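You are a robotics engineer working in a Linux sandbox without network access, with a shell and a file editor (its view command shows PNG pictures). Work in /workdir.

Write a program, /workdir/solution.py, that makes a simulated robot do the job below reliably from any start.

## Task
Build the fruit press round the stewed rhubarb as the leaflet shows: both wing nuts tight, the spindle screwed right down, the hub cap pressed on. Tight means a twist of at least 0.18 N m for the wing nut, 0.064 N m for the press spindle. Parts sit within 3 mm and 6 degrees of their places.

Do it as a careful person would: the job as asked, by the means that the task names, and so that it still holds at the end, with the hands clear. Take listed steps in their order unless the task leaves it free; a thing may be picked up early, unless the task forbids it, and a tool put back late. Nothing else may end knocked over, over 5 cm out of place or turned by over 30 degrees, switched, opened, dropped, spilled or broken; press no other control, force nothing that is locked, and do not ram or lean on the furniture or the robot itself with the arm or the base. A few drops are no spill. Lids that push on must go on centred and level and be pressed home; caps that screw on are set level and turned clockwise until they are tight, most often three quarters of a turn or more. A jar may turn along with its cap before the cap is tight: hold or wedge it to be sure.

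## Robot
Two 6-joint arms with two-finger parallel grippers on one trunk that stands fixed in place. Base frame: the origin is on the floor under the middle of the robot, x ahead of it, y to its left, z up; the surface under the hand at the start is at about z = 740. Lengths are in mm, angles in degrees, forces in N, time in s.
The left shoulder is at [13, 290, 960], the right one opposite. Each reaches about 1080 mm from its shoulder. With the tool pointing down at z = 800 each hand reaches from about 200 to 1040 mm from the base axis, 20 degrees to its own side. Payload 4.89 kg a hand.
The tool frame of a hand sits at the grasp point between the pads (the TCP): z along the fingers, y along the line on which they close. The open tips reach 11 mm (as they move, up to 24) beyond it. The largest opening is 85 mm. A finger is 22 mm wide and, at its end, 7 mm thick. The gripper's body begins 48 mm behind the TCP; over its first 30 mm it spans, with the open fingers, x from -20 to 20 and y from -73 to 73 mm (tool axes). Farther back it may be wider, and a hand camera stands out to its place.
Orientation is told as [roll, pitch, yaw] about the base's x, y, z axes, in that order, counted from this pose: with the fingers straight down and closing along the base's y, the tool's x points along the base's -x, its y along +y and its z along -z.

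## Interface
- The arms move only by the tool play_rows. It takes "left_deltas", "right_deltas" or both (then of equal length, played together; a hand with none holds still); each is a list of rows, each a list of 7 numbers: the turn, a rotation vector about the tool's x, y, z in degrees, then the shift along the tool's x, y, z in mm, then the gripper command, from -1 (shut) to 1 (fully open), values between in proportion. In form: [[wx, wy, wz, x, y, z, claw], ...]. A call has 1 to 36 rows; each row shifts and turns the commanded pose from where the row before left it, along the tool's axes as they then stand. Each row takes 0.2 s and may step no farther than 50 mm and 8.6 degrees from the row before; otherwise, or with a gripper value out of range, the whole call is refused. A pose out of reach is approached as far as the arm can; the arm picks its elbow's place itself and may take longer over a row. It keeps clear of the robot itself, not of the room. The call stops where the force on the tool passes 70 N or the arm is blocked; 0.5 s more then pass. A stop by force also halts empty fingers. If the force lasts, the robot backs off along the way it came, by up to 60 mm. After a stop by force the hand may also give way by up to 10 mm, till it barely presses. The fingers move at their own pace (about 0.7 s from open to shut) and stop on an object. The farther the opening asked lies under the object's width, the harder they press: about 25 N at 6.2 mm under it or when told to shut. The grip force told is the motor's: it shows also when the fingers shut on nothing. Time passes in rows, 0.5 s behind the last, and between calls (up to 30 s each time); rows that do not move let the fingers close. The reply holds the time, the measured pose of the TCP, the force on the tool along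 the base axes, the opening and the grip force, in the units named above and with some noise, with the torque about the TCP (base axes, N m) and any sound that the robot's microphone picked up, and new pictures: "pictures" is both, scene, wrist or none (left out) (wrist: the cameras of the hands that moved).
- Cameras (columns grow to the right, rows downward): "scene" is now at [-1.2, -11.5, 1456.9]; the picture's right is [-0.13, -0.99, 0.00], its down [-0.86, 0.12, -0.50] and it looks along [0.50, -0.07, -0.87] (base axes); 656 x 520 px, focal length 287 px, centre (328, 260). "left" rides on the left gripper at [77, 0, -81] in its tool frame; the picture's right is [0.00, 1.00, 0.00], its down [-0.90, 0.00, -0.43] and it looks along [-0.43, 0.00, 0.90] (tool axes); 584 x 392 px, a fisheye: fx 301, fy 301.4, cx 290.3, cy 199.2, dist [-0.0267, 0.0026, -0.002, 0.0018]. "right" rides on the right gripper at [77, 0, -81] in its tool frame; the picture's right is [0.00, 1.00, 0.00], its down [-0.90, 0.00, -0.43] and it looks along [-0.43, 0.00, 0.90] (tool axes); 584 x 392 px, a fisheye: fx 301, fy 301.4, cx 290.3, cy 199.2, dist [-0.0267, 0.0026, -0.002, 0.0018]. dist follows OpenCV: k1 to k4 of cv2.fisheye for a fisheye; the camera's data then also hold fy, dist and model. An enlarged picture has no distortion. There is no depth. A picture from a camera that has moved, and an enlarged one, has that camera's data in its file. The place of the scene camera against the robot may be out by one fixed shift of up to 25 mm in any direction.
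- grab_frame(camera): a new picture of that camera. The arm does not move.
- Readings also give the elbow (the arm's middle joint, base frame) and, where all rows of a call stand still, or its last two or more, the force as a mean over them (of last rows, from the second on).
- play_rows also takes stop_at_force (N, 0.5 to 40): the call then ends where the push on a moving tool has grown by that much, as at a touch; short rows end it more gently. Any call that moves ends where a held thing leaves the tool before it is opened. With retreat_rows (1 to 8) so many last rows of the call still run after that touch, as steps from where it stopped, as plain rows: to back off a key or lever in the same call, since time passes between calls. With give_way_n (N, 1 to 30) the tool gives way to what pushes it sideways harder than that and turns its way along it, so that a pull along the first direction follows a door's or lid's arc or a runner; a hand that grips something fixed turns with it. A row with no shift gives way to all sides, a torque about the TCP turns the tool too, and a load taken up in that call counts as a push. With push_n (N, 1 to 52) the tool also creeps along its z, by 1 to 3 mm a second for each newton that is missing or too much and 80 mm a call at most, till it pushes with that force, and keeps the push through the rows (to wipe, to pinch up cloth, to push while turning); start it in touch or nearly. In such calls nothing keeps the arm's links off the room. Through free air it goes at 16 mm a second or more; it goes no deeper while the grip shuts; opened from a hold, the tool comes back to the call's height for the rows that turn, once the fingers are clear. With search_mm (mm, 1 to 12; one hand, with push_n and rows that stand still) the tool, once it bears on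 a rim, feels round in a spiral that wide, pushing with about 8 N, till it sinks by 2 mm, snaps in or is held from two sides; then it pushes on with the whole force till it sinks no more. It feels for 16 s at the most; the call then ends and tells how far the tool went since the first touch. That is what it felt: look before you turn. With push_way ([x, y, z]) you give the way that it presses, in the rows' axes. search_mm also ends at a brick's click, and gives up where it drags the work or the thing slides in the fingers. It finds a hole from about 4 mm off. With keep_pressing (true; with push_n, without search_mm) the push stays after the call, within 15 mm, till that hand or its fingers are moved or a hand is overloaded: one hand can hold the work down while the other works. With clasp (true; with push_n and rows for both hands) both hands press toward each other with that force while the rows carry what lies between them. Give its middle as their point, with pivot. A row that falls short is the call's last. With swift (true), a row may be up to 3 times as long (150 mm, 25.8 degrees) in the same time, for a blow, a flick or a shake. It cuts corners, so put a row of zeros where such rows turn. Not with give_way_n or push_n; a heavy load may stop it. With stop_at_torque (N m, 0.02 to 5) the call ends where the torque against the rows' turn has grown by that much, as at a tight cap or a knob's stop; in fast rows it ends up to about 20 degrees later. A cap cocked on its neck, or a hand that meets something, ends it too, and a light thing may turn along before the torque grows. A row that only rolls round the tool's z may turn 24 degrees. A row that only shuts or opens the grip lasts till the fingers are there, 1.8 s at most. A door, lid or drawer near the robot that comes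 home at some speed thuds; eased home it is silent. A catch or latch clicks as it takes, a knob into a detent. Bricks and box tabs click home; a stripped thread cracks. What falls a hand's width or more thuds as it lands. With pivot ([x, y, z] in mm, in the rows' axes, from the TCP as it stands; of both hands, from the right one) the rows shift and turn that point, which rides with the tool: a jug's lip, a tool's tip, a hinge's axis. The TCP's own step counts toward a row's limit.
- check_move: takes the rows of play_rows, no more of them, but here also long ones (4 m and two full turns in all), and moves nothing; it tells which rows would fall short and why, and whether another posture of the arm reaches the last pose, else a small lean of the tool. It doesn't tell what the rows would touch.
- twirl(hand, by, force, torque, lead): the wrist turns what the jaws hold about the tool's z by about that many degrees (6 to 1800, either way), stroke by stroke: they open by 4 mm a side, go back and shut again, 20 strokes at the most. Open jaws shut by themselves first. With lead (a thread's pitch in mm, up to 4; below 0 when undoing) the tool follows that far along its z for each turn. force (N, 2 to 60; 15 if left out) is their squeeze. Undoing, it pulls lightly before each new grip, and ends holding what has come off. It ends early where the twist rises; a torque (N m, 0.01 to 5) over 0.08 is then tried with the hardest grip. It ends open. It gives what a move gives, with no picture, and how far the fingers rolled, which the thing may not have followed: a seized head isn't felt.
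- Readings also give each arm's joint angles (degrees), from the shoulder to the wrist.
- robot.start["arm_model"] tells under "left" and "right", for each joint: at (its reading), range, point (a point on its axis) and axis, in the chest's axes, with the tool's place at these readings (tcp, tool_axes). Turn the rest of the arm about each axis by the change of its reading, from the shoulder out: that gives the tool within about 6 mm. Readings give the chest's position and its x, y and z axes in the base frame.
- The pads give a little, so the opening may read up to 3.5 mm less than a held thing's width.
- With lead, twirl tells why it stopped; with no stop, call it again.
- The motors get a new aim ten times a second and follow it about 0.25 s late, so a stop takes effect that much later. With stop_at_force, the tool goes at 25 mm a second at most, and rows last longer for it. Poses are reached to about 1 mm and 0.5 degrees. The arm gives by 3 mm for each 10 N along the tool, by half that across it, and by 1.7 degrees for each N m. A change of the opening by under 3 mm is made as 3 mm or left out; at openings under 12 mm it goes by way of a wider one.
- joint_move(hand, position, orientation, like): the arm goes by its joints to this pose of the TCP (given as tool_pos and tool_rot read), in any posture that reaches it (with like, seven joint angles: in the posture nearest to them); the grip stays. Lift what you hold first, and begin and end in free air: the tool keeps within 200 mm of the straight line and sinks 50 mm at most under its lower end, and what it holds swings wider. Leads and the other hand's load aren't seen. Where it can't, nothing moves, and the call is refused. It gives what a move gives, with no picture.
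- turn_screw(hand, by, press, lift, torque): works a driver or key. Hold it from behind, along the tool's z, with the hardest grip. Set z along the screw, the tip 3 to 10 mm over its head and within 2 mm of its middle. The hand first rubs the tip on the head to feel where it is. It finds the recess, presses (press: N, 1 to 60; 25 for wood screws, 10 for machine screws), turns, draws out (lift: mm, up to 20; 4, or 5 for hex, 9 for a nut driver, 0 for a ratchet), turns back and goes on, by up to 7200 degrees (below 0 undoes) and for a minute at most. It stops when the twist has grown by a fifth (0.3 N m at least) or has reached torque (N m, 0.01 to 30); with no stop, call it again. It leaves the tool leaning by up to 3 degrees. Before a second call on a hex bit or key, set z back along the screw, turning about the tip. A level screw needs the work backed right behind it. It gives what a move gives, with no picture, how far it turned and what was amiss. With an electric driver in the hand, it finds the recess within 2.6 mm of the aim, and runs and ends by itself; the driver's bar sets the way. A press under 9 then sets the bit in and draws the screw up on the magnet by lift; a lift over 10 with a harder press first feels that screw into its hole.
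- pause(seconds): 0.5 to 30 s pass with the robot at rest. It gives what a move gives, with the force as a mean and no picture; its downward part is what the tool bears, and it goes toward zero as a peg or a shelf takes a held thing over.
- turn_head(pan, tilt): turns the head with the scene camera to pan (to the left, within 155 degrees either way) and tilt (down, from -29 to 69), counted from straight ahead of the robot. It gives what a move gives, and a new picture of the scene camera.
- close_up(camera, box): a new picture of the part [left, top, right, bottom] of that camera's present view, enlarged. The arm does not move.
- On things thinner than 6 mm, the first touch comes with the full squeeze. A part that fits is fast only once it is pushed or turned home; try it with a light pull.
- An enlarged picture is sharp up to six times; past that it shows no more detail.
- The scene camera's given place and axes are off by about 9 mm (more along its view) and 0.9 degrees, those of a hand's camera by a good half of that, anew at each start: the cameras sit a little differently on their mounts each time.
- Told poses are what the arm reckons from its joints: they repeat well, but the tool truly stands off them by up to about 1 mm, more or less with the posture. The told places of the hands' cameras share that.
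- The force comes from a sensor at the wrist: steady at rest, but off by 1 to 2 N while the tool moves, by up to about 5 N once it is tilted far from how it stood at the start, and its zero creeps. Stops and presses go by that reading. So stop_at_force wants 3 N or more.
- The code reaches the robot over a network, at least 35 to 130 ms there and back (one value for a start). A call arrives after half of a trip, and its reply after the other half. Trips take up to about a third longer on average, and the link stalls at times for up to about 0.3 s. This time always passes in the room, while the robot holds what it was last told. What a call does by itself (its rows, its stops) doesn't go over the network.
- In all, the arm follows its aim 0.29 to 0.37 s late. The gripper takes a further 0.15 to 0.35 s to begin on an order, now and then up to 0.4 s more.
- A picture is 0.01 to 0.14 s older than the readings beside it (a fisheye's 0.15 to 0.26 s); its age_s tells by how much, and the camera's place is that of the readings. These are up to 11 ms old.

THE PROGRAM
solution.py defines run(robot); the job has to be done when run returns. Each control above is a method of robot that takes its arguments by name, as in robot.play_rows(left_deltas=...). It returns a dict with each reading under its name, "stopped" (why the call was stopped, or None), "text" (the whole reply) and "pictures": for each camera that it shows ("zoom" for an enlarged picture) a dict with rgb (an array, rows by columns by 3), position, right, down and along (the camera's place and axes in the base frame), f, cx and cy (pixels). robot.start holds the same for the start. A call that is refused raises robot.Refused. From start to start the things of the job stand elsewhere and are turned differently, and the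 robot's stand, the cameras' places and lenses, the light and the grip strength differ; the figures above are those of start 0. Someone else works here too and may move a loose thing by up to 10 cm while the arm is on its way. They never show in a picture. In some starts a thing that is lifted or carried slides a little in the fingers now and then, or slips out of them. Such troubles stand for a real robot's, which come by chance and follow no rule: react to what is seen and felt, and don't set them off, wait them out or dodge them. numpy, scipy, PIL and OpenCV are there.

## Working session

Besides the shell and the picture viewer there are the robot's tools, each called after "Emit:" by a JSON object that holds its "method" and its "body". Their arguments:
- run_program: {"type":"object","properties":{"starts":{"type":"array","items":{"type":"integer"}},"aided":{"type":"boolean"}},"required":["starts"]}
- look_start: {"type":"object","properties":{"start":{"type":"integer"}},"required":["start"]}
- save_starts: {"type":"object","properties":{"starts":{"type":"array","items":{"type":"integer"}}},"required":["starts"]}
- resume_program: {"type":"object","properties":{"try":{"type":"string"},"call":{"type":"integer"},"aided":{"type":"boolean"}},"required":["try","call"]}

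Start 0 reads:
time: 0.0
left_tool_pos: [643.3, 64.7, 1010.0]
left_tool_rot: [0.0, 0.0, 0.0]
left_ft_force: [0.0, 0.0, 0.0]
left_torque: [0.0, 0.0, 0.0]
left_finger_gap: 85.3
left_gripper_force: 0.0
left_joint angles: [20.0, 26.3, 0.0, 76.9, 103.2, 90.0, 20.1]
left_elbow: [233.9, 349.0, 1341.0]
right_tool_pos: [474.5, -473.6, 1008.7]
right_tool_rot: [0.0, 0.0, 0.0]
right_ft_force: [0.0, 0.0, 0.0]
right_torque: [0.0, 0.0, 0.0]
right_finger_gap: 85.3
right_gripper_force: 0.2
right_joint angles: [-26.1, -10.2, 0.0, 119.2, 109.0, 90.0, -26.1]
right_elbow: [-4.2, -381.1, 1378.2]
chest position: [-0.1, -0.1, 960.1]
chest axes: [[1.0, 0.0004, 0.0], [-0.0004, 1.0, 0.0], [0.0, 0.0, 1.0]]
head pan, tilt: [-7.7, 60.0]
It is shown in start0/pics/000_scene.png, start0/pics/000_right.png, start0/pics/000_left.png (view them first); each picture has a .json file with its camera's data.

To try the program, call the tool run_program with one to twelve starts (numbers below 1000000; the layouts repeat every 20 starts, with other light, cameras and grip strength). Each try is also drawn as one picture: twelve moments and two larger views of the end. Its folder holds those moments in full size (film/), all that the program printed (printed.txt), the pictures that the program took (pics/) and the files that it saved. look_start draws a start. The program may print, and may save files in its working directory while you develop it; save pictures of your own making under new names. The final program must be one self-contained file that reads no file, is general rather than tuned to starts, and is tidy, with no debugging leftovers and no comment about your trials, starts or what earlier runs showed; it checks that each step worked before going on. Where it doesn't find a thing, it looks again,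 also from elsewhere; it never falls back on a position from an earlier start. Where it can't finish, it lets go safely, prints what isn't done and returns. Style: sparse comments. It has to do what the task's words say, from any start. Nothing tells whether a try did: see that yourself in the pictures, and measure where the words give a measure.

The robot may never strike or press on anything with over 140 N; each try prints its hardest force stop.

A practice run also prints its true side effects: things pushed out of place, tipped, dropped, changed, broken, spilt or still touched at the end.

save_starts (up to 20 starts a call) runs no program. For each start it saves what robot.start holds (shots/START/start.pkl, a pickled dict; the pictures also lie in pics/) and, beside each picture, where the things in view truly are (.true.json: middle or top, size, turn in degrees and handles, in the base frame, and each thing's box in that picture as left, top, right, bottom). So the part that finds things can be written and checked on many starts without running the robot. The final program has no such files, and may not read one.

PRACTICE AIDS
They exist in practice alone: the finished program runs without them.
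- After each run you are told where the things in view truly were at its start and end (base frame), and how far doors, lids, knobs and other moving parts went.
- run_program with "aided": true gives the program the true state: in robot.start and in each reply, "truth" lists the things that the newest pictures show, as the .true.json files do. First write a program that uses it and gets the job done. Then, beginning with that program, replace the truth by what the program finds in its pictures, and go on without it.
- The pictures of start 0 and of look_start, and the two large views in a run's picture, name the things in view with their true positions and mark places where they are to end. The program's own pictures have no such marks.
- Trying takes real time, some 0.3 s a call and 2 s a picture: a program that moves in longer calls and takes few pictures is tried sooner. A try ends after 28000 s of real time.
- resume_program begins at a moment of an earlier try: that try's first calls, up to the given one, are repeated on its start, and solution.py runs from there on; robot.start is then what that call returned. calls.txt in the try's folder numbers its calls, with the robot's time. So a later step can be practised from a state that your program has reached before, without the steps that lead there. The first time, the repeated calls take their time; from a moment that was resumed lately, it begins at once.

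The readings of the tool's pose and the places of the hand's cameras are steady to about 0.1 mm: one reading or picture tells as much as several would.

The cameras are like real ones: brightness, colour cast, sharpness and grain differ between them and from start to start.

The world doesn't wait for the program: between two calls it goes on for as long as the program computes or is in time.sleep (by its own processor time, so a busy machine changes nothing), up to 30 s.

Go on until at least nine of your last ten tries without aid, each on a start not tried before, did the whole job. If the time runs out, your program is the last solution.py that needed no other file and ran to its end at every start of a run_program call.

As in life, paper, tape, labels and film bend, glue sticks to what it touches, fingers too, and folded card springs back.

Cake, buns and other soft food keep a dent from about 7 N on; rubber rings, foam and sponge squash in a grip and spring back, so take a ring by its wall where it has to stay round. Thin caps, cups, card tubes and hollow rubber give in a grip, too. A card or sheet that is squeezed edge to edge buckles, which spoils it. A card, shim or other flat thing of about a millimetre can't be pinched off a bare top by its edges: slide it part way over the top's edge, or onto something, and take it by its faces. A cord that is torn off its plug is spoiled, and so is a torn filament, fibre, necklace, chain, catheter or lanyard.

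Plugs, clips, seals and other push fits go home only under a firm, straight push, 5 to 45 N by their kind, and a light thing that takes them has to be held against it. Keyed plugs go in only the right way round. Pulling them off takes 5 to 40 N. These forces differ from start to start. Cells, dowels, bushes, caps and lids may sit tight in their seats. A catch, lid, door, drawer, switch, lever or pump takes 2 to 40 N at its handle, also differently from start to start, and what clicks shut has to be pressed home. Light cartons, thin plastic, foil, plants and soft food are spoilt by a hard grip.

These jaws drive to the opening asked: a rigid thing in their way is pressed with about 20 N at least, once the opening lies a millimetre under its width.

```bash
cd /workdir; ls -laR . | head -50; for f in start0/pics/*.json; do echo $f; cat $f; echo; done; nproc; free -g; python3 -c "import cv2, scipy, numpy; print(cv2.__version__, scipy.__version__, numpy.__version__)"; pip list 2>/dev/null
```

```text
.:
total 16
drwxr-xr-x  4 agent agent 4096 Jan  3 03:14 .
drwxr-xr-x 22 root  root  4096 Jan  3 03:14 ..
drwxr-xr-x  2 agent agent 4096 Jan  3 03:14 pics
drwxr-xr-x  3 agent agent 4096 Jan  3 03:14 start0

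./pics:
total 8
drwxr-xr-x 2 agent agent 4096 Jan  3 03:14 .
drwxr-xr-x 4 agent agent 4096 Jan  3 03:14 ..

./start0:
total 12
drwxr-xr-x 3 agent agent 4096 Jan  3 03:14 .
drwxr-xr-x 4 agent agent 4096 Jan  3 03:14 ..
drwxr-xr-x 2 agent agent 4096 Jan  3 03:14 pics

./start0/pics:
total 1144
drwxr-xr-x 2 agent agent   4096 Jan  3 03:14 .
drwxr-xr-x 3 agent agent   4096 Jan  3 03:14 ..
-rw-r--r-- 1 agent agent    267 Jan  1  1970 000_left.json
-rw-r--r-- 1 agent agent 315814 Jan  1  1970 000_left.png
-rw-r--r-- 1 agent agent    271 Jan  1  1970 000_right.json
-rw-r--r-- 1 agent agent 372873 Jan  1  1970 000_right.png
-rw-r--r-- 1 agent agent    194 Jan  1  1970 000_scene.json
-rw-r--r-- 1 agent agent 452636 Jan  1  1970 000_scene.png
start0/pics/000_left.json
{"position": [566.3, 64.8, 1092.7], "right": [-0.0006, 1.0, -0.0003], "down": [0.9024, 0.0007, 0.4307], "along": [0.4307, -0.0, -0.9024], "f": 301.0, "cx": 290.3, "cy": 199.2, "fy": 301.4, "dist": [-0.0267, 0.0026, -0.002, 0.0018], "model": "fisheye", "age_s": 0.194}
start0/pics/000_right.json
{"position": [399.0, -473.5, 1089.9], "right": [0.0004, 1.0, 0.0001], "down": [0.9024, -0.0005, 0.4308], "along": [0.4308, -0.0001, -0.9024], "f": 301.0, "cx": 290.3, "cy": 199.2, "fy": 301.4, "dist": [-0.0267, 0.0026, -0.002, 0.0018], "model": "fisheye", "age_s": 0.166}
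start0/pics/000_scene.json
{"position": [-1.2, -11.5, 1456.9], "right": [-0.1336, -0.991, 0.0], "down": [-0.858, 0.1157, -0.5004], "along": [0.4959, -0.0669, -0.8658], "f": 287.1, "cx": 328.0, "cy": 260.0, "age_s": 0.029}
2
               total        used        free      shared  buff/cache   available
Mem:               3           0           3           0           0           3
Swap:              0           0           0
4.12.0 1.16.1 2.3.5
```

View /workdir/start0/pics/000_scene.png

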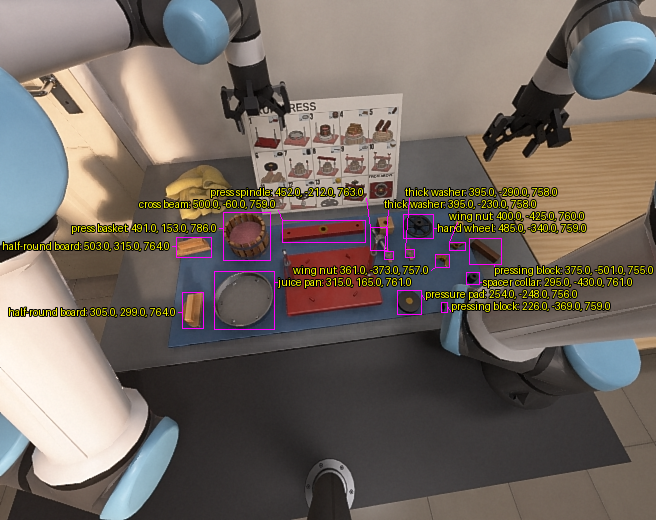

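View /workdir/start0/pics/000_left.png

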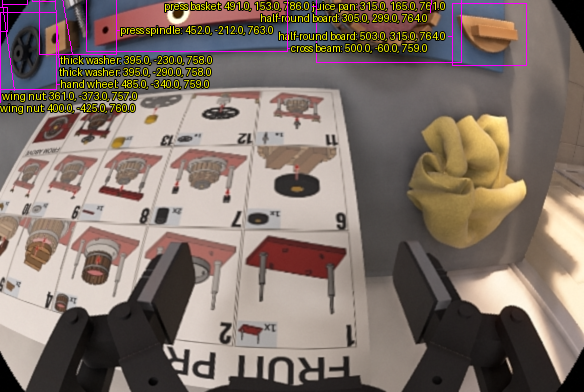

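View /workdir/start0/pics/000_right.png

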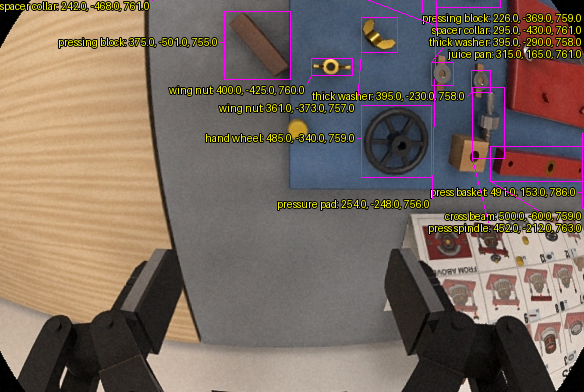

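Emit:
{"method": "save_starts", "body": {"starts": [0,1,2,3,4,5,6,7,8,9,10,11,12,13,14,15,16,17,18,19]}}

```text
shots/0: start.pkl, pics/000_scene.true.json, pics/000_right.true.json, pics/000_left.true.json
shots/1: start.pkl, pics/000_scene.true.json, pics/000_right.true.json, pics/000_left.true.json
shots/2: start.pkl, pics/000_scene.true.json, pics/000_right.true.json, pics/000_left.true.json
shots/3: start.pkl, pics/000_scene.true.json, pics/000_right.true.json, pics/000_left.true.json
shots/4: start.pkl, pics/000_scene.true.json, pics/000_right.true.json, pics/000_left.true.json
shots/5: start.pkl, pics/000_scene.true.json, pics/000_right.true.json, pics/000_left.true.json
shots/6: start.pkl, pics/000_scene.true.json, pics/000_right.true.json, pics/000_left.true.json
shots/7: start.pkl, pics/000_scene.true.json, pics/000_right.true.json, pics/000_left.true.json
shots/8: start.pkl, pics/000_scene.true.json, pics/000_right.true.json, pics/000_left.true.json
shots/9: start.pkl, pics/000_scene.true.json, pics/000_right.true.json, pics/000_left.true.json
shots/10: start.pkl, pics/000_scene.true.json, pics/000_right.true.json, pics/000_left.true.json
shots/11: start.pkl, pics/000_scene.true.json, pics/000_right.true.json, pics/000_left.true.json
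shots/12: start.pkl, pics/000_scene.true.json, pics/000_right.true.json, pics/000_left.true.json
shots/13: start.pkl, pics/000_scene.true.json, pics/000_right.true.json, pics/000_left.true.json
shots/14: start.pkl, pics/000_scene.true.json, pics/000_right.true.json, pics/000_left.true.json
shots/15: start.pkl, pics/000_scene.true.json, pics/000_right.true.json, pics/000_left.true.json
shots/16: start.pkl, pics/000_scene.true.json, pics/000_right.true.json, pics/000_left.true.json
shots/17: start.pkl, pics/000_scene.true.json, pics/000_right.true.json, pics/000_left.true.json
shots/18: start.pkl, pics/000_scene.true.json, pics/000_right.true.json, pics/000_left.true.json
shots/19: start.pkl, pics/000_scene.true.json, pics/000_right.true.json, pics/000_left.true.json
```

```bash
cd /workdir; cat > solution.py <<'EOF'
import numpy as np, pickle
def run(robot):
    s = robot.start
    print(s['text'])
    print({k:(v if k not in('pictures','text') else None) for k,v in s.items()})
    r = robot.close_up(camera='scene', box=[240,85,410,220])
    print(r['text'])
    r = robot.close_up(camera='scene', box=[240,95,325,160])
    r = robot.close_up(camera='scene', box=[320,95,405,160])
    r = robot.close_up(camera='scene', box=[240,145,325,215])
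    r = robot.close_up(camera='scene', box=[320,145,405,215])
    r = robot.close_up(camera='scene', box=[165,200,335,335])
    r = robot.close_up(camera='scene', box=[275,200,400,325])
    r = robot.close_up(camera='scene', box=[365,200,510,325])
    print({k:v for k,v in r['pictures']['zoom'].items() if k!='rgb'}, r['pictures']['zoom']['rgb'].shape)
EOF
```

```text
(no output)
```

Emit:
{"method": "run_program", "body": {"starts": [0], "aided": true}}

```text
start 0: the program ran to its end; ended at 1 s after 8 calls; force stops 0; side effects: none; picture: runs/002_start0/film.png
truly, at the start (base frame, mm): juice pan middle [315.0, 165.0, 761.0], turned -90.0 degrees; press basket middle [491.0, 153.0, 786.0], turned -136.0 degrees; half-round board middle [305.0, 299.0, 764.0], turned 0.0 degrees; pressing block middle [375.0, -501.0, 755.0], turned -51.0 degrees; spacer collar middle [242.0, -468.0, 761.0], turned -32.0 degrees; thick washer middle [395.0, -230.0, 758.0], turned -90.0 degrees; half-round board middle [503.0, 315.0, 764.0], turned -82.0 degrees; pressing block middle [226.0, -369.0, 759.0], turned 177.0 degrees; spacer collar middle [295.0, -430.0, 761.0], turned 123.0 degrees; thick washer middle [395.0, -290.0, 758.0], turned -90.0 degrees; pressure pad middle [254.0, -248.0, 756.0], turned 121.0 degrees; cross beam middle [500.0, -60.0, 759.0], turned -90.0 degrees; hand wheel middle [485.0, -340.0, 759.0], turned -90.0 degrees; wing nut middle [361.0, -373.0, 757.0], turned -136.0 degrees; wing nut middle [400.0, -425.0, 760.0], turned -90.0 degrees; press spindle middle [452.0, -212.0, 763.0], turned 49.0 degrees
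truly, at the end (base frame, mm): juice pan middle [315.0, 165.0, 761.0], turned -90.0 degrees; press basket middle [491.0, 153.0, 786.0], turned -136.0 degrees; half-round board middle [305.0, 299.0, 764.0], turned 0.0 degrees; pressing block middle [375.0, -501.0, 755.0], turned -51.0 degrees; spacer collar middle [242.0, -468.0, 761.0], turned -32.0 degrees; thick washer middle [395.0, -230.0, 758.0], turned -90.0 degrees; half-round board middle [503.0, 315.0, 764.0], turned -82.0 degrees; pressing block middle [226.0, -369.0, 759.0], turned 177.0 degrees; spacer collar middle [295.0, -430.0, 761.0], turned 123.0 degrees; thick washer middle [395.0, -290.0, 758.0], turned -90.0 degrees; pressure pad middle [254.0, -248.0, 756.0], turned 121.0 degrees; cross beam middle [500.0, -60.0, 759.0], turned -90.0 degrees; hand wheel middle [485.0, -340.0, 759.0], turned -90.0 degrees; wing nut middle [361.0, -373.0, 757.0], turned -136.0 degrees; wing nut middle [400.0, -425.0, 760.0], turned -90.0 degrees; press spindle middle [452.0, -212.0, 763.0], turned 49.0 degrees
': 121.0, 'tilt': 0, 'foot_top_z': [749.0, 763.0]}, {'name': 'cross beam', 'centre': [500.0, -60.0, 759.0], 'size': [236.0, 34.0, 20.0], 'yaw': -90.0, 'tilt': 0, 'foot_top_z': [749.0, 769.0]}, {'name': 'hand wheel', 'centre': [485.0, -340.0, 759.0], 'size': [89.0, 89.0, 24.0], 'yaw': -90.0, 'tilt': 0, 'foot_top_z': [747.0, 771.0]}, {'name': 'wing nut', 'centre': [361.0, -373.0, 757.0], 'size': [42.0, 17.0, 22.0], 'yaw': -136.0, 'tilt': 90, 'foot_top_z': [743.0, 771.0]}, {'name': 'wing nut', 'centre': [400.0, -425.0, 760.0], 'size': [42.0, 17.0, 22.0], 'yaw': -90.0, 'tilt': 0, 'foot_top_z': [749.0, 771.0]}, {'name': 'press spindle', 'centre': [452.0, -212.0, 763.0], 'size': [30.0, 30.0, 96.0], 'yaw': 49.0, 'tilt':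 78, 'foot_top_z': [737.0, 790.0]}], 'pictures': None, 'arm_model': {'left': {'at': [20.05, 26.27, 0.0, 76.88, 103.16, 90.0, 20.06], 'range': [[-170.0, 170.0], [-95.0, 112.0], [0.0, 0.0], [2.0, 164.0], [-66.0, 273.0], [-170.0, 170.0], [-175.0, 175.0]], 'point': [[60.0, 420.0, 0.0], [12.7, 290.4, 0.0], [12.7, 290.4, 0.0], [234.3, 348.9, 381.1], [592.9, 218.1, 292.0], [549.4, 98.8, 292.0], [643.3, 64.5, 192.0]], 'axis': [[0.0, 0.0, -1.0], [0.3428, 0.9394, 0.0], [0.0, 0.0, 0.0], [0.3428, 0.9394, 0.0], [-0.3428, -0.9394, 0.0], [0.9394, -0.3428, 0.0003], [-0.0003, 0.0001, 1.0]], 'slides': [False, False, False, False, False, False, False], 'tcp': [643.4, 64.5, 50.0], 'tool_axes': [[-1.0, -0.0002, -0.0003], [-0.0002, 1.0, -0.0001], [0.0003, -0.0001, -1.0]]}, 'right': {'at': [-26.12, -10.16, 0.0, 119.16, 109.01, 89.96, -26.05], 'range': [[-170.0, 170.0], [-95.0, 112.0], [0.0, 0.0], [2.0, 164.0], [-66.0, 273.0], [-170.0, 170.0], [-175.0, 175.0]], 'point': [[60.0, -420.0, 0.0], [120.8, -296.1, 0.0], [120.8, -296.1, 0.0], [-4.2, -380.7, 418.3], [328.6, -543.9, 290.7], [384.5, -429.9, 290.7], [474.3, -473.9, 190.7]], 'axis': [[0.0, 0.0, 1.0], [0.4403, 0.8979, 0.0], [0.0, 0.0, 0.0], [0.4403, 0.8979, 0.0], [-0.4403, -0.8979, 0.0], [-0.8979, 0.4403, -0.0001], [0.0004, 0.0005, -1.0]], 'slides': [False, False, False, False, False, False, False], 'tcp': [474.3, -473.8, 48.7], 'tool_axes': [[-1.0, 0.0012, -0.0004], [0.0012, 1.0, 0.0005], [0.0004, 0.0005, -1.0]]}}}
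3.85 times; it has an f, cx and cy of its own
{'position': array([-1.2000e+00, -1.1500e+01,  1.4569e+03]), 'right': array([-0.134, -0.991,  0.   ]), 'down': array([-0.858 ,  0.116 , -0.5004]), 'along': array([ 0.4959, -0.0671, -0.8658]), 'f': 1194.2, 'cx': -127.5, 'cy': 249.6, 'age_s': 0.035} (520, 656, 3)
```

```bash
cd /workdir; ls -R runs | head -60; cat shots/0/pics/000_scene.true.json; echo; head -c 3000 runs/002_start0/printed.txt
```

```text
runs:
002_start0

runs/002_start0:
calls.txt
film
film.png
pics
printed.txt
solution.py

runs/002_start0/film:
00_0s.png
01_0s.png
02_0s.png
03_0s.png
04_0s.png
05_0s.png
06_1s.png
07_1s.png
08_1s.png
09_1s.png
10_1s.png
11_1s.png

runs/002_start0/pics:
000_left.json
000_left.png
000_right.json
000_right.png
000_scene.json
000_scene.png
001_zoom.json
001_zoom.png
002_zoom.json
002_zoom.png
003_zoom.json
003_zoom.png
004_zoom.json
004_zoom.png
005_zoom.json
005_zoom.png
006_zoom.json
006_zoom.png
007_zoom.json
007_zoom.png
008_zoom.json
008_zoom.png
{"time_s": 0.0, "things": [{"name": "juice pan", "centre": [315.0, 165.0, 761.0], "size": [148.0, 148.0, 24.0], "yaw": -90.0, "tilt": 0, "foot_top_z": [749.0, 773.0], "box": [214, 271, 274, 329]}, {"name": "press basket", "centre": [491.0, 153.0, 786.0], "size": [112.0, 109.0, 75.0], "yaw": -136.0, "tilt": 0, "foot_top_z": [749.0, 824.0], "box": [223, 212, 270, 260]}, {"name": "half-round board", "centre": [305.0, 299.0, 764.0], "size": [92.0, 45.0, 31.0], "yaw": 0.0, "tilt": 0, "foot_top_z": [749.0, 780.0], "box": [182, 292, 203, 328]}, {"name": "pressing block", "centre": [375.0, -501.0, 755.0], "size": [20.0, 80.0, 20.0], "yaw": -51.0, "tilt": 8, "foot_top_z": [740.0, 769.0], "box": [469, 238, 501, 264]}, {"name": "spacer collar", "centre": [242.0, -468.0, 761.0], "size": [22.0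, 21.0, 24.0], "yaw": -32.0, "tilt": 0, "foot_top_z": [749.0, 773.0]}, {"name": "thick washer", "centre": [395.0, -230.0, 758.0], "size": [24.0, 23.0, 3.0], "yaw": -90.0, "tilt": 0, "foot_top_z": [757.0, 760.0], "box": [384, 251, 393, 259]}, {"name": "half-round board", "centre": [503.0, 315.0, 764.0], "size": [92.0, 45.0, 31.0], "yaw": -82.0, "tilt": 0, "foot_top_z": [749.0, 780.0], "box": [176, 237, 211, 257]}, {"name": "pressing block", "centre": [226.0, -369.0, 759.0], "size": [20.0, 80.0, 20.0], "yaw": 177.0, "tilt": 0, "foot_top_z": [749.0, 769.0], "box": [441, 302, 447, 312]}, {"name": "spacer collar", "centre": [295.0, -430.0, 761.0], "size": [22.0, 21.0, 24.0], "yaw": 123.0, "tilt": 0, "foot_top_z": [749.0, 773.0], "box": [466, 272, 479, 284]}, {"name": "thick washer", "centre": [395.0, -290.0, 758.0], "size": [24.0, 23.0, 3.0], "yaw": -90.0, "tilt": 0, "foot_top_z": [757.0, 760.0], "box": [405, 249, 414, 257]}, {"name": "pressure pad", "centre": [254.0, -248.0, 756.0], "size": [58.0, 58.0, 14.0], "yaw": 121.0, "tilt": 0, "foot_top_z": [749.0, 763.0], "box": [397, 290, 421, 314]}, {"name": "cross beam", "centre": [500.0, -60.0, 759.0], "size": [236.0, 34.0, 20.0], "yaw": -90.0, "tilt": 0, "foot_top_z": [749.0, 769.0], "box": [282, 220, 365, 242]}, {"name": "hand wheel", "centre": [485.0, -340.0, 759.0], "size": [89.0, 89.0, 24.0], "yaw": -90.0, "tilt": 0, "foot_top_z": [747.0, 771.0], "box": [403, 214, 433, 238]}, {"name": "wing nut", "centre": [361.0, -373.0, 757.0], "size": [42.0, 17.0, 22.0], "yaw": -136.0, "tilt": 90, "foot_top_z": [743.0, 771.0], "box": [435, 254, 449, 267]}, {"name": "wing nut", "centre": [400.0, -425.0, 760.0], "size": [42.0, 17.0, 22.0], "yaw": -90.0, "tilt": 0, "foot_top_z": [749.0, 771.0], "box": [449, 242, 465, 250]}, {"name": "press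 spindle", "centre": [452.0, -212.0, 763.0], "size": [30.0, 30.0, 96.0], "yaw": 49.0, "tilt": 78, "foot_top_z": [737.0, 790.0], "box": [370, 227, 387, 250]}]}
time: 0.0
left_tool_pos: [643.3, 64.7, 1010.0]
left_tool_rot: [0.0, 0.0, 0.0]
left_ft_force: [0.0, 0.0, 0.0]
left_torque: [0.0, 0.0, 0.0]
left_finger_gap: 85.3
left_gripper_force: 0.0
left_joint angles: [20.0, 26.3, 0.0, 76.9, 103.2, 90.0, 20.1]
left_elbow: [233.9, 349.0, 1341.0]
right_tool_pos: [474.5, -473.6, 1008.7]
right_tool_rot: [0.0, 0.0, 0.0]
right_ft_force: [0.0, 0.0, 0.0]
right_torque: [0.0, 0.0, 0.0]
right_finger_gap: 85.3
right_gripper_force: 0.2
right_joint angles: [-26.1, -10.2, 0.0, 119.2, 109.0, 90.0, -26.1]
right_elbow: [-4.2, -381.1, 1378.2]
chest position: [-0.1, -0.1, 960.1]
chest axes: [[1.0, 0.0004, 0.0], [-0.0004, 1.0, 0.0], [0.0, 0.0, 1.0]]
head pan, tilt: [-7.7, 60.0]
{'stopped': None, 'text': None, 'time': 0.0, 'left_tool_pos': [643.3, 64.7, 1010.0], 'left_tool_rot': [0.0, 0.0, 0.0], 'left_ft_force': [0.0, 0.0, 0.0], 'left_torque': [0.0, 0.0, 0.0], 'left_finger_gap': 85.3, 'left_gripper_force': 0.0, 'left_joint angles': [20.0, 26.3, 0.0, 76.9, 103.2, 90.0, 20.1], 'left_elbow': [233.9, 349.0, 1341.0], 'right_tool_pos': [474.5, -473.6, 1008.7], 'right_tool_rot': [0.0, 0.0, 0.0], 'right_ft_force': [0.0, 0.0, 0.0], 'right_torque': [0.0, 0.0, 0.0], 'right_finger_gap': 85.3, 'right_gripper_force': 0.2, 'right_joint angles': [-26.1, -10.2, 0.0, 119.2, 109.0, 90.0, -26.1], 'right_elbow': [-4.2, -381.1, 1378.2], 'chest position': [-0.1, -0.1, 960.1], 'chest axes': [[1.0, 0.0004, 0.0], [-0.0004, 1.0, 0.0], [0.0, 0.0, 1.0]], 'head pan, tilt': [-7.7, 60.0], 'truth': [{'name': 'juice pan', 'centre': [315.0, 165.0, 761.0], 'size': [148.0, 148.0, 24.0], 'yaw': -90.0, 'tilt': 0, 'foot_top_z': [749.0, 773.0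]}, {'name': 'press basket', 'centre': [491.0, 153.0, 786.0], 'size': [112.0, 109.0, 75.0], 'yaw': -136.0, 'tilt': 0, 'foot_top_z': [749.0, 824.0]}, {'name': 'half-round board', 'centre': [305.0, 299.0, 764.0], 'size': [92.0, 45.0, 31.0], 'yaw': 0.0, 'tilt': 0, 'foot_top_z': [749.0, 780.0]}, {'name': 'pressing block', 'centre': [375.0, -501.0, 755.0], 'size': [20.0, 80.0, 20.0], 'yaw': -51.0, 'tilt': 8, 'foot_top_z': [740.0, 769.0]}, {'name': 'spacer collar', 'centre': [242.0, -468.0, 761.0], 'size': [22.0, 21.0, 24.0], 'yaw': -32.0, 'tilt': 0, 'foot_top_z': [749.0, 773.0]}, {'name': 'thick washer', 'centre': [395.0, -230.0, 758.0], 'size': [24.0, 23.0, 3.0], 'yaw': -90.0, 'tilt': 0, 'foot_top_z': [757.0, 760.0]}, {'name': 'half-round board', 'centre': [503.0, 315.0, 764.0], 'size': [92.0, 45.0, 31.0], 'yaw': -82.0, 'tilt': 0, 'foot_top_z': [749.0, 780.0]}, {'name': 'pressing block', 'centre': [226.0, -369.0, 759.0], 'size': [20.0, 80.0, 20.0], 'yaw': 177.0, 'tilt': 0, 'foot_top_z': [749.0, 769.0]}, {'name': 'spacer collar', 'centre': [295.0, -430.0, 761.0], 'size': [22.0, 21.0, 24.0], 'yaw': 123.0, 'tilt': 0, 'foot_top_z': [749.0, 773.0]}, {'name': 'thick washer', 'centre': [395.0, -290.0, 758.0], 'size': [24.0, 23.0, 3.0], 'yaw': -90.0, 'tilt': 0, 'foot_top_z': [757.0, 760.0]}, {'name': 'pressure pad', 'centre': [254.0, -248.0, 756.0
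```

View /workdir/runs/002_start0/pics/001_zoom.png

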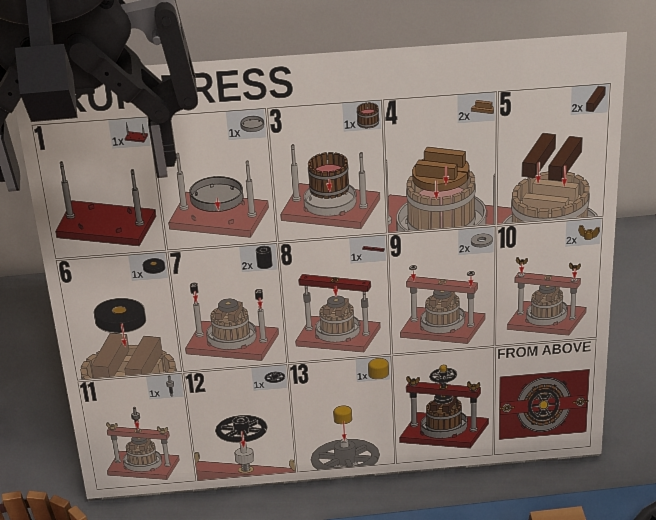

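View /workdir/runs/002_start0/film.png

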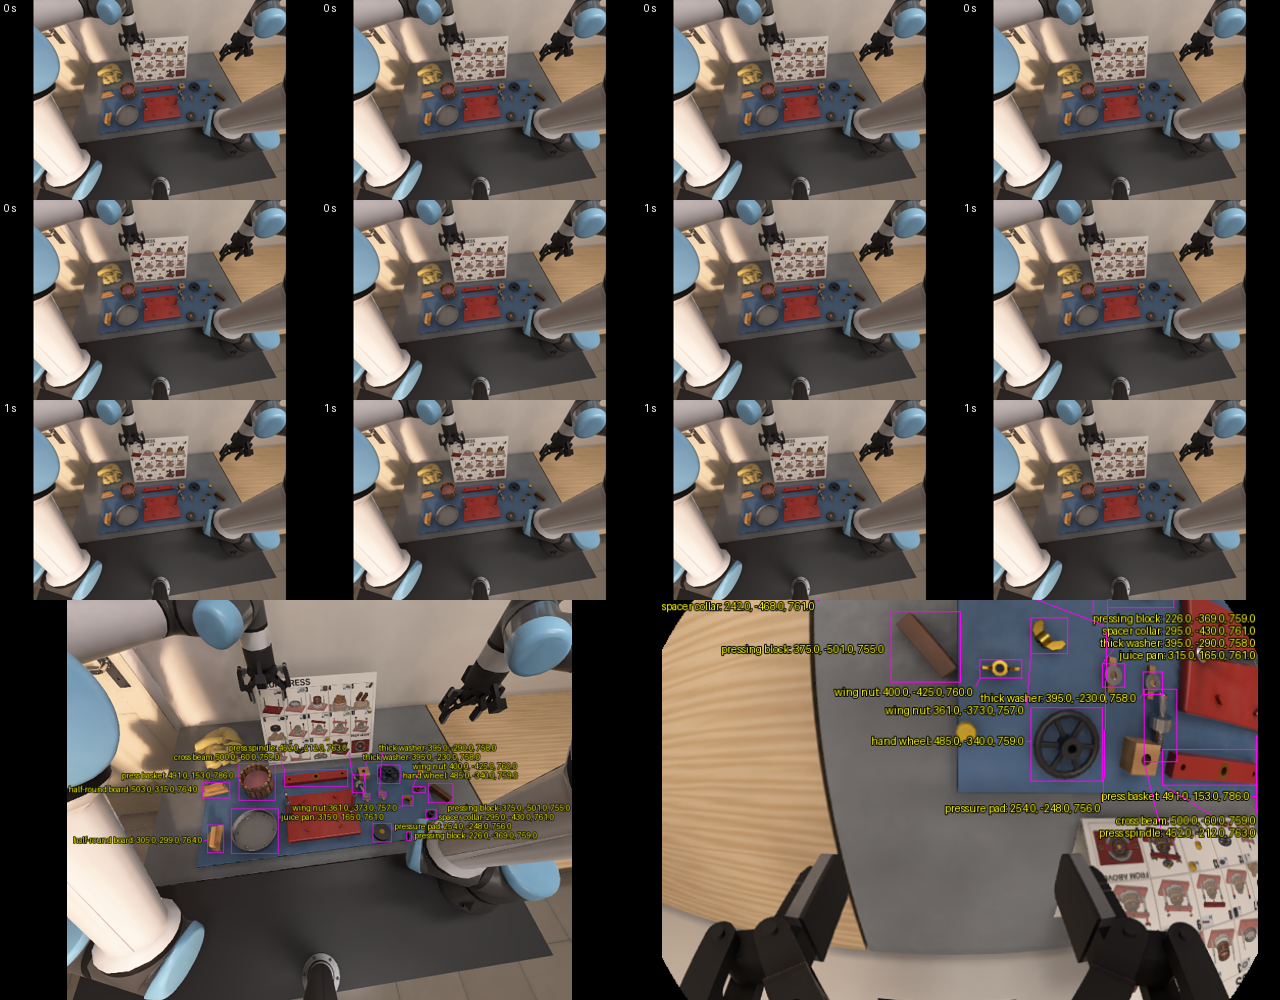

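View /workdir/runs/002_start0/pics/006_zoom.png

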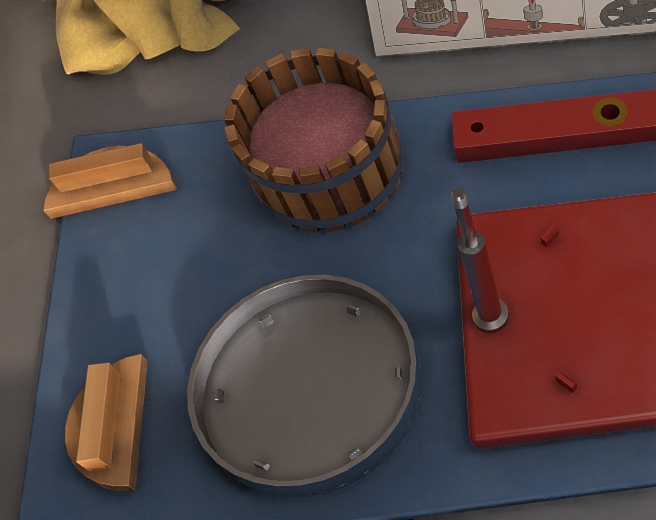

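View /workdir/runs/002_start0/pics/007_zoom.png

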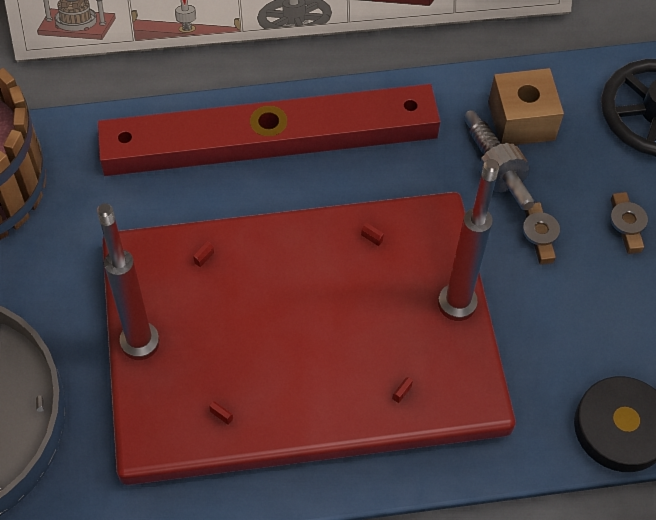

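View /workdir/runs/002_start0/pics/008_zoom.png

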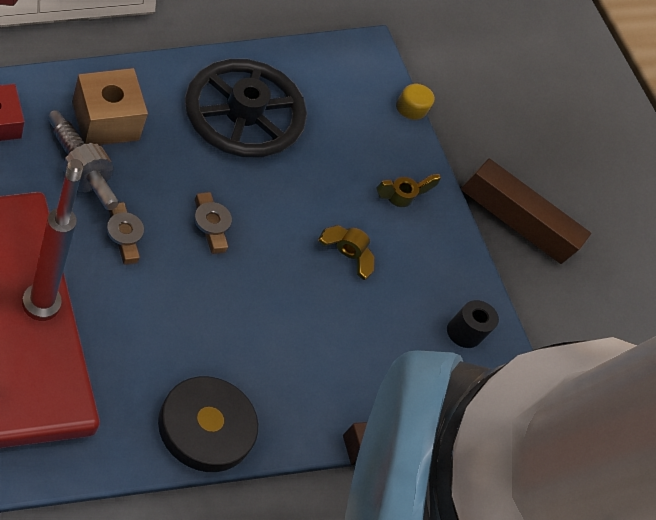

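```bash
cd /workdir; cat > t_truth.py <<'EOF'
import json,glob
for s in range(20):
    th={}
    for c in ('scene','left','right'):
        for t in json.load(open(f'shots/{s}/pics/000_{c}.true.json'))['things']:
            th[(t['name'],tuple(t['centre']))]=t
    print('---',s,len(th))
    for k,t in sorted(th.items()):
        print('  ',t['name'][:16].ljust(16),[int(x) for x in t['centre']],[int(x) for x in t['size']],int(t['yaw']),t['tilt'],[int(x) for x in t['foot_top_z']], {k:v for k,v in t.items() if k not in('name','centre','size','yaw','tilt','foot_top_z','box')} or '')
EOF
python3 t_truth.py | head -130
python3 - <<'EOF'
import pickle,cv2,numpy as np
ims=[]
for s in range(20):
    d=pickle.load(open(f'/workdir/shots/{s}/start.pkl','rb'))
    im=d['pictures']['scene']['rgb'][...,::-1].copy()
    cv2.putText(im,str(s),(10,30),0,1,(0,255,255),2)
    ims.append(im)
    print(s,d['left_tool_pos'],d['right_tool_pos'],d['head pan, tilt'],d['chest position'],d['pictures']['scene']['position'],d['pictures']['scene']['f'], d['left_tool_rot'],d['right_tool_rot'])
for k in range(0,20,4):
    cv2.imwrite(f'/workdir/pics/ov{k}.png',np.vstack([np.hstack(ims[k:k+2]),np.hstack(ims[k+2:k+4])]))
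EOF
```

```text
--- 0 16
   cross beam       [500, -60, 759] [236, 34, 20] -90 0 [749, 769] 
   half-round board [305, 299, 764] [92, 45, 31] 0 0 [749, 780] 
   half-round board [503, 315, 764] [92, 45, 31] -82 0 [749, 780] 
   hand wheel       [485, -340, 759] [89, 89, 24] -90 0 [747, 771] 
   juice pan        [315, 165, 761] [148, 148, 24] -90 0 [749, 773] 
   press basket     [491, 153, 786] [112, 109, 75] -136 0 [749, 824] 
   press spindle    [452, -212, 763] [30, 30, 96] 49 78 [737, 790] 
   pressing block   [226, -369, 759] [20, 80, 20] 177 0 [749, 769] 
   pressing block   [375, -501, 755] [20, 80, 20] -51 8 [740, 769] 
   pressure pad     [254, -248, 756] [58, 58, 14] 121 0 [749, 763] 
   spacer collar    [242, -468, 761] [22, 21, 24] -32 0 [749, 773] 
   spacer collar    [295, -430, 761] [22, 21, 24] 123 0 [749, 773] 
   thick washer     [395, -290, 758] [24, 23, 3] -90 0 [757, 760] 
   thick washer     [395, -230, 758] [24, 23, 3] -90 0 [757, 760] 
   wing nut         [361, -373, 757] [42, 17, 22] -136 90 [743, 771] 
   wing nut         [400, -425, 760] [42, 17, 22] -90 0 [749, 771] 
--- 1 16
   cross beam       [600, -60, 759] [236, 34, 20] -90 0 [749, 769] 
   half-round board [388, 302, 764] [92, 45, 31] 137 0 [749, 780] 
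   half-round board [603, 314, 764] [92, 45, 31] -177 0 [749, 780] 
   hand wheel       [585, -340, 759] [89, 89, 24] -90 0 [747, 771] 
   juice pan        [415, 165, 761] [148, 148, 24] -90 0 [749, 773] 
   press basket     [580, 165, 786] [112, 109, 75] -90 0 [749, 824] 
   press spindle    [557, -263, 764] [30, 30, 96] 94 90 [749, 779] 
   pressing block   [369, -453, 759] [20, 80, 20] 172 0 [749, 769] 
   pressing block   [409, -294, 759] [20, 80, 20] -103 0 [749, 769] 
   pressure pad     [411, -366, 756] [58, 58, 14] -88 0 [749, 763] 
   spacer collar    [455, -425, 761] [22, 21, 24] -94 0 [749, 773] 
   spacer collar    [541, -423, 761] [22, 21, 24] 47 0 [749, 773] 
   thick washer     [495, -290, 758] [24, 23, 3] -90 0 [757, 760] 
   thick washer     [495, -230, 758] [24, 23, 3] -90 0 [757, 760] 
   wing nut         [452, -485, 748] [42, 17, 22] 21 123 [735, 761] 
   wing nut         [507, -366, 757] [42, 17, 22] -44 90 [749, 766] 
--- 2 16
   cross beam       [500, -10, 759] [236, 34, 20] -90 0 [749, 769] 
   half-round board [305, 348, 764] [92, 45, 31] 0 0 [749, 780] 
   half-round board [529, 346, 764] [92, 45, 31] -93 0 [749, 780] 
   hand wheel       [485, -290, 759] [89, 89, 24] -90 0 [747, 771] 
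   juice pan        [300, 209, 761] [148, 148, 24] -173 0 [749, 773] 
   press basket     [480, 215, 786] [112, 109, 75] -90 0 [749, 824] 
   press spindle    [490, -190, 797] [30, 30, 96] -90 0 [749, 845] 
   pressing block   [227, 9, 759] [20, 80, 20] 3 0 [749, 769] 
   pressing block   [326, -281, 759] [20, 80, 20] 178 0 [749, 769] 
   pressure pad     [367, -451, 747] [58, 58, 14] 0 0 [740, 754] 
   spacer collar    [224, -323, 761] [22, 21, 24] -37 0 [749, 773] 
   spacer collar    [240, -373, 761] [22, 21, 24] -123 0 [749, 773] 
   thick washer     [395, -240, 758] [24, 23, 3] -90 0 [757, 760] 
   thick washer     [395, -180, 758] [24, 23, 3] -90 0 [757, 760] 
   wing nut         [279, -248, 757] [42, 17, 22] -12 90 [749, 766] 
   wing nut         [292, -431, 748] [42, 17, 22] 78 91 [734, 763] 
--- 3 16
   cross beam       [800, -60, 759] [236, 34, 20] -90 0 [749, 769] 
   half-round board [605, 299, 764] [92, 45, 31] 0 0 [749, 780] 
   half-round board [711, 316, 764] [92, 45, 31] -108 0 [749, 780] 
   hand wheel       [811, -338, 759] [89, 89, 24] -7 0 [747, 771] 
   juice pan        [615, 165, 761] [148, 148, 24] -90 0 [749, 773] 
   press basket     [780, 165, 786] [112, 109, 75] -90 0 [749, 824] 
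   press spindle    [750, -236, 764] [30, 30, 96] 57 90 [749, 779] 
   pressing block   [528, -226, 759] [20, 80, 20] 101 0 [749, 769] 
   pressing block   [538, -328, 759] [20, 80, 20] -67 0 [749, 769] 
   pressure pad     [797, -502, 747] [58, 58, 14] -65 0 [740, 754] 
   spacer collar    [555, -493, 752] [22, 21, 24] 82 0 [740, 764] 
   spacer collar    [614, -363, 761] [22, 21, 24] -160 0 [749, 773] 
   thick washer     [695, -290, 758] [24, 23, 3] -90 0 [757, 760] 
   thick washer     [695, -230, 758] [24, 23, 3] -90 0 [757, 760] 
   wing nut         [621, -433, 757] [42, 17, 22] -80 90 [749, 766] 
   wing nut         [625, -284, 757] [42, 17, 22] -127 90 [749, 766] 
--- 4 16
   cross beam       [550, -60, 759] [236, 34, 20] -90 0 [749, 769] 
   half-round board [335, 302, 764] [92, 45, 31] -83 0 [749, 780] 
   half-round board [521, 323, 764] [92, 45, 31] -2 0 [749, 780] 
   hand wheel       [535, -340, 759] [89, 89, 24] -90 0 [747, 771] 
   juice pan        [365, 165, 761] [148, 148, 24] -90 0 [749, 773] 
   press basket     [530, 165, 786] [112, 109, 75] -90 0 [749, 824] 
   press spindle    [534, -205, 764] [30, 30, 96] -156 90 [749, 779] 
   pressing block   [352, -243, 759] [20, 80, 20] -48 0 [749, 769] 
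   pressing block   [439, -492, 750] [20, 80, 20] 96 90 [740, 760] 
   pressure pad     [335, -357, 756] [58, 58, 14] -90 0 [749, 763] 
   spacer collar    [293, -493, 750] [22, 21, 24] 3 90 [737, 764] 
   spacer collar    [353, -420, 761] [22, 21, 24] 118 0 [749, 773] 
   thick washer     [445, -290, 758] [24, 23, 3] -90 0 [757, 760] 
   thick washer     [445, -230, 758] [24, 23, 3] -90 0 [757, 760] 
   wing nut         [474, -415, 757] [42, 17, 22] 162 90 [749, 766] 
   wing nut         [516, -491, 748] [42, 17, 22] -163 90 [740, 757] 
--- 5 16
   cross beam       [616, -44, 759] [236, 34, 20] 106 0 [749, 769] 
   half-round board [493, 312, 764] [92, 45, 31] 93 0 [749, 780] 
   half-round board [592, 318, 764] [92, 45, 31] -72 0 [749, 780] 
   hand wheel       [585, -340, 759] [89, 89, 24] -90 0 [747, 771] 
   juice pan        [426, 161, 761] [148, 148, 24] 100 0 [749, 773] 
   press basket     [580, 165, 786] [112, 109, 75] -90 0 [749, 824] 
   press spindle    [553, -224, 764] [30, 30, 96] 68 90 [749, 779] 
   pressing block   [347, -233, 759] [20, 80, 20] 135 0 [749, 769] 
   pressing block   [358, -441, 759] [20, 80, 20] 4 0 [749, 769] 
   pressure pad     [378, -329, 756] [58, 58, 14] 94 0 [749, 763] 
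   spacer collar    [403, -497, 750] [22, 21, 24] 170 90 [736, 765] 
   spacer collar    [575, -450, 761] [22, 21, 24] 157 0 [749, 773] 
   thick washer     [495, -290, 758] [24, 23, 3] -90 0 [757, 760] 
   thick washer     [495, -230, 758] [24, 23, 3] -90 0 [757, 760] 
   wing nut         [456, -346, 757] [42, 17, 22] 146 90 [749, 766] 
   wing nut         [478, -443, 757] [42, 17, 22] -155 90 [749, 766] 
--- 6 16
   cross beam       [650, 40, 759] [236, 34, 20] -90 0 [749, 769] 
   half-round board [455, 398, 764] [92, 45, 31] 0 0 [749, 780] 
   half-round board [585, 398, 764] [92, 45, 31] 0 0 [749, 780] 
   hand wheel       [635, -240, 759] [89, 89, 24] -90 0 [747, 771] 
   juice pan        [438, 267, 761] [148, 148, 24] -168 0 [749, 773] 
   press basket     [630, 265, 786] [112, 109, 75] -90 0 [749, 824] 
   press spindle    [677, -150, 764] [30, 30, 96] -32 90 [747, 781] 
   pressing block   [396, -152, 759] [20, 80, 20] -91 0 [749, 769] 
   pressing block   [457, -225, 759] [20, 80, 20] -144 0 [749, 769] 
   pressure pad     [413, -401, 747] [58, 58, 14] 126 0 [740, 754] 
   spacer collar    [380, -316, 761] [22, 21, 24] -29 0 [749, 773] 
   spacer collar    [637, -404, 752] [22, 21, 24] 168 0 [740, 764] 
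   thick washer     [545, -190, 758] [24, 23, 3] -90 0 [757, 760] 
   thick washer     [545, -130, 758] [24, 23, 3] -90 0 [757, 760] 
   wing nut         [533, -397, 748] [42, 17, 22] -114 90 [740, 757] 
   wing nut         [543, -277, 757] [42, 17, 22] 2 90 [743, 771] 
--- 7 16
   cross beam       [504, 17, 759] [236, 34, 20] -111 0 [749, 769] 
   half-round board [382, 362, 764] [92, 45, 31] -142 0 [749, 780] 
   half-round board [493, 335, 764] [92, 45, 31] 118 0 [749, 780] 
   hand wheel       [514, -311, 759] [89, 89, 24] -161 0 [747, 771] 
   juice pan        [303, 216, 761] [148, 148, 24] -172 0 [749, 773] 
   press basket     [480, 215, 786] [112, 109, 75] -90 0 [749, 824] 
   press spindle    [482, -233, 764] [30, 30, 96] -16 90 [749, 779] 
   pressing block   [271, -419, 759] [20, 80, 20] -90 0 [749, 769] 
   pressing block   [319, -232, 759] [20, 80, 20] 109 0 [749, 769] 
   pressure pad     [226, -256, 756] [58, 58, 14] -155 0 [749, 763] 
0 [643.3, 64.7, 1010.0] [474.5, -473.6, 1008.7] [-7.7, 60.0] [-0.1, -0.1, 960.1] [-1.2000e+00 -1.1500e+01  1.4569e+03] 287.1 [0.0, 0.0, 0.0] [0.0, 0.0, 0.0]
1 [656.4, 183.6, 1052.3] [560.4, -480.4, 1038.3] [-6.5, 56.8] [0.1, 0.0, 960.0] [   4.4  -10.3 1461.8] 301.3 [0.0, 0.0, 0.0] [-0.1, -0.1, 0.0]
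2 [511.2, 230.8, 1050.0] [585.0, -250.0, 999.6] [1.7, 56.2] [-0.0, -0.1, 960.1] [   5.9    2.7 1462.8] 275.8 [0.0, 0.1, -0.1] [0.0, -0.1, 0.0]
3 [546.6, 122.9, 1053.8] [650.2, -325.7, 1006.0] [-3.1, 47.9] [-0.1, 0.0, 960.1] [  18.1   -5.6 1476.9] 249.6 [0.0, 0.0, 0.1] [0.0, 0.0, 0.1]
4 [616.6, 114.6, 1012.0] [490.0, -405.4, 1078.8] [-13.3, 59.0] [0.2, -0.0, 960.1] [-1.2000e+00 -2.0100e+01  1.4582e+03] 250.6 [-0.1, 0.0, 0.0] [-0.1, -0.1, 0.3]
5 [609.0, 144.7, 1042.8] [544.2, -314.5, 1048.9] [-4.7, 56.0] [-0.1, -0.1, 960.1] [   5.9   -7.7 1463.1] 245.0 [0.0, 0.0, 0.0] [0.1, 0.0, 0.1]
6 [594.6, 254.6, 1028.7] [551.5, -283.5, 1059.8] [1.0, 54.1] [-0.1, -0.1, 960.1] [   9.1    1.6 1466.1] 295.1 [0.2, 0.0, 0.1] [0.0, 0.1, 0.0]
7 [609.3, 155.8, 1024.2] [646.4, -353.5, 1018.5] [-0.5, 61.9] [0.1, 0.1, 960.0] [-3.800e+00 -7.000e-01  1.454e+03] 294.7 [0.0, 0.1, 0.1] [-0.2, -0.1, 0.0]
8 [550.4, 104.5, 1047.4] [654.0, -461.1, 1026.0] [0.2, 57.2] [0.2, -0.1, 959.7] [4.3000e+00 2.0000e-01 1.4611e+03] 261.1 [0.0, 0.0, 0.0] [0.0, 0.0, 0.0]
9 [558.1, 59.6, 1084.5] [428.3, -476.3, 1045.9] [-13.9, 61.1] [0.0, -0.1, 960.0] [  -4.9  -20.  1455.1] 248.5 [0.0, -0.1, -0.1] [0.0, 0.0, 0.0]
10 [541.5, 143.3, 1032.8] [638.6, -329.0, 1089.5] [0.8, 57.2] [0.2, 0.1, 960.1] [4.2000e+00 1.2000e+00 1.4611e+03] 288.7 [0.0, 0.0, 0.1] [0.0, 0.0, 0.1]
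11 [551.6, 97.8, 1076.6] [647.7, -392.8, 1029.7] [-0.7, 59.8] [-0.1, 0.2, 960.1] [-2.0000e-01 -1.1000e+00  1.4571e+03] 247.9 [0.1, 0.1, 0.0] [0.0, 0.0, 0.0]
12 [473.7, 29.0, 1106.3] [557.9, -516.7, 1062.4] [-16.2, 60.7] [0.0, -0.0, 959.9] [  -4.9  -23.5 1455.8] 316.6 [-0.1, 0.0, 0.1] [0.0, 0.0, 0.0]
13 [620.0, 135.4, 1067.9] [642.2, -350.4, 1001.3] [-1.4, 57.2] [-0.1, 0.0, 960.1] [   4.2   -2.2 1461.1] 293.0 [-0.1, 0.0, 0.1] [0.0, 0.0, 0.0]
14 [473.8, -16.2, 1108.6] [496.1, -546.4, 1047.1] [-9.7, 67.0] [-0.0, 0.0, 959.9] [ -14.2  -12.2 1447.1] 310.0 [0.0, -0.1, 0.0] [0.0, 0.0, 0.1]
15 [524.9, 196.8, 1051.1] [500.5, -251.9, 1090.4] [1.0, 64.1] [0.2, 0.2, 960.0] [-7.8000e+00  1.3000e+00  1.4509e+03] 336.8 [0.0, 0.0, 0.0] [0.0, 0.1, -0.1]
16 [471.6, 51.9, 1104.9] [593.2, -379.3, 1010.5] [-8.5, 60.8] [0.1, 0.0, 960.2] [  -2.8  -12.5 1455.6] 283.6 [0.0, 0.0, 0.0] [0.0, 0.0, 0.0]
17 [554.9, 74.4, 1025.7] [647.4, -459.4, 1063.8] [-10.4, 53.4] [0.0, 0.1, 960.0] [   8.7  -17.4 1467.4] 289.0 [0.0, 0.1, 0.0] [0.0, 0.0, 0.0]
18 [623.1, 142.4, 1018.1] [620.4, -357.5, 998.7] [-3.1, 56.6] [0.1, 0.0, 960.1] [   5.1   -4.9 1462.1] 260.7 [0.0, 0.0, 0.0] [0.0, -0.1, 0.0]
19 [551.4, 99.6, 1082.3] [551.8, -325.6, 1056.7] [-14.5, 59.3] [-0.0, 0.0, 960.1] [  -2.   -21.8 1457.9] 270.3 [0.0, 0.0, 0.0] [0.0, -0.1, -0.2]
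```

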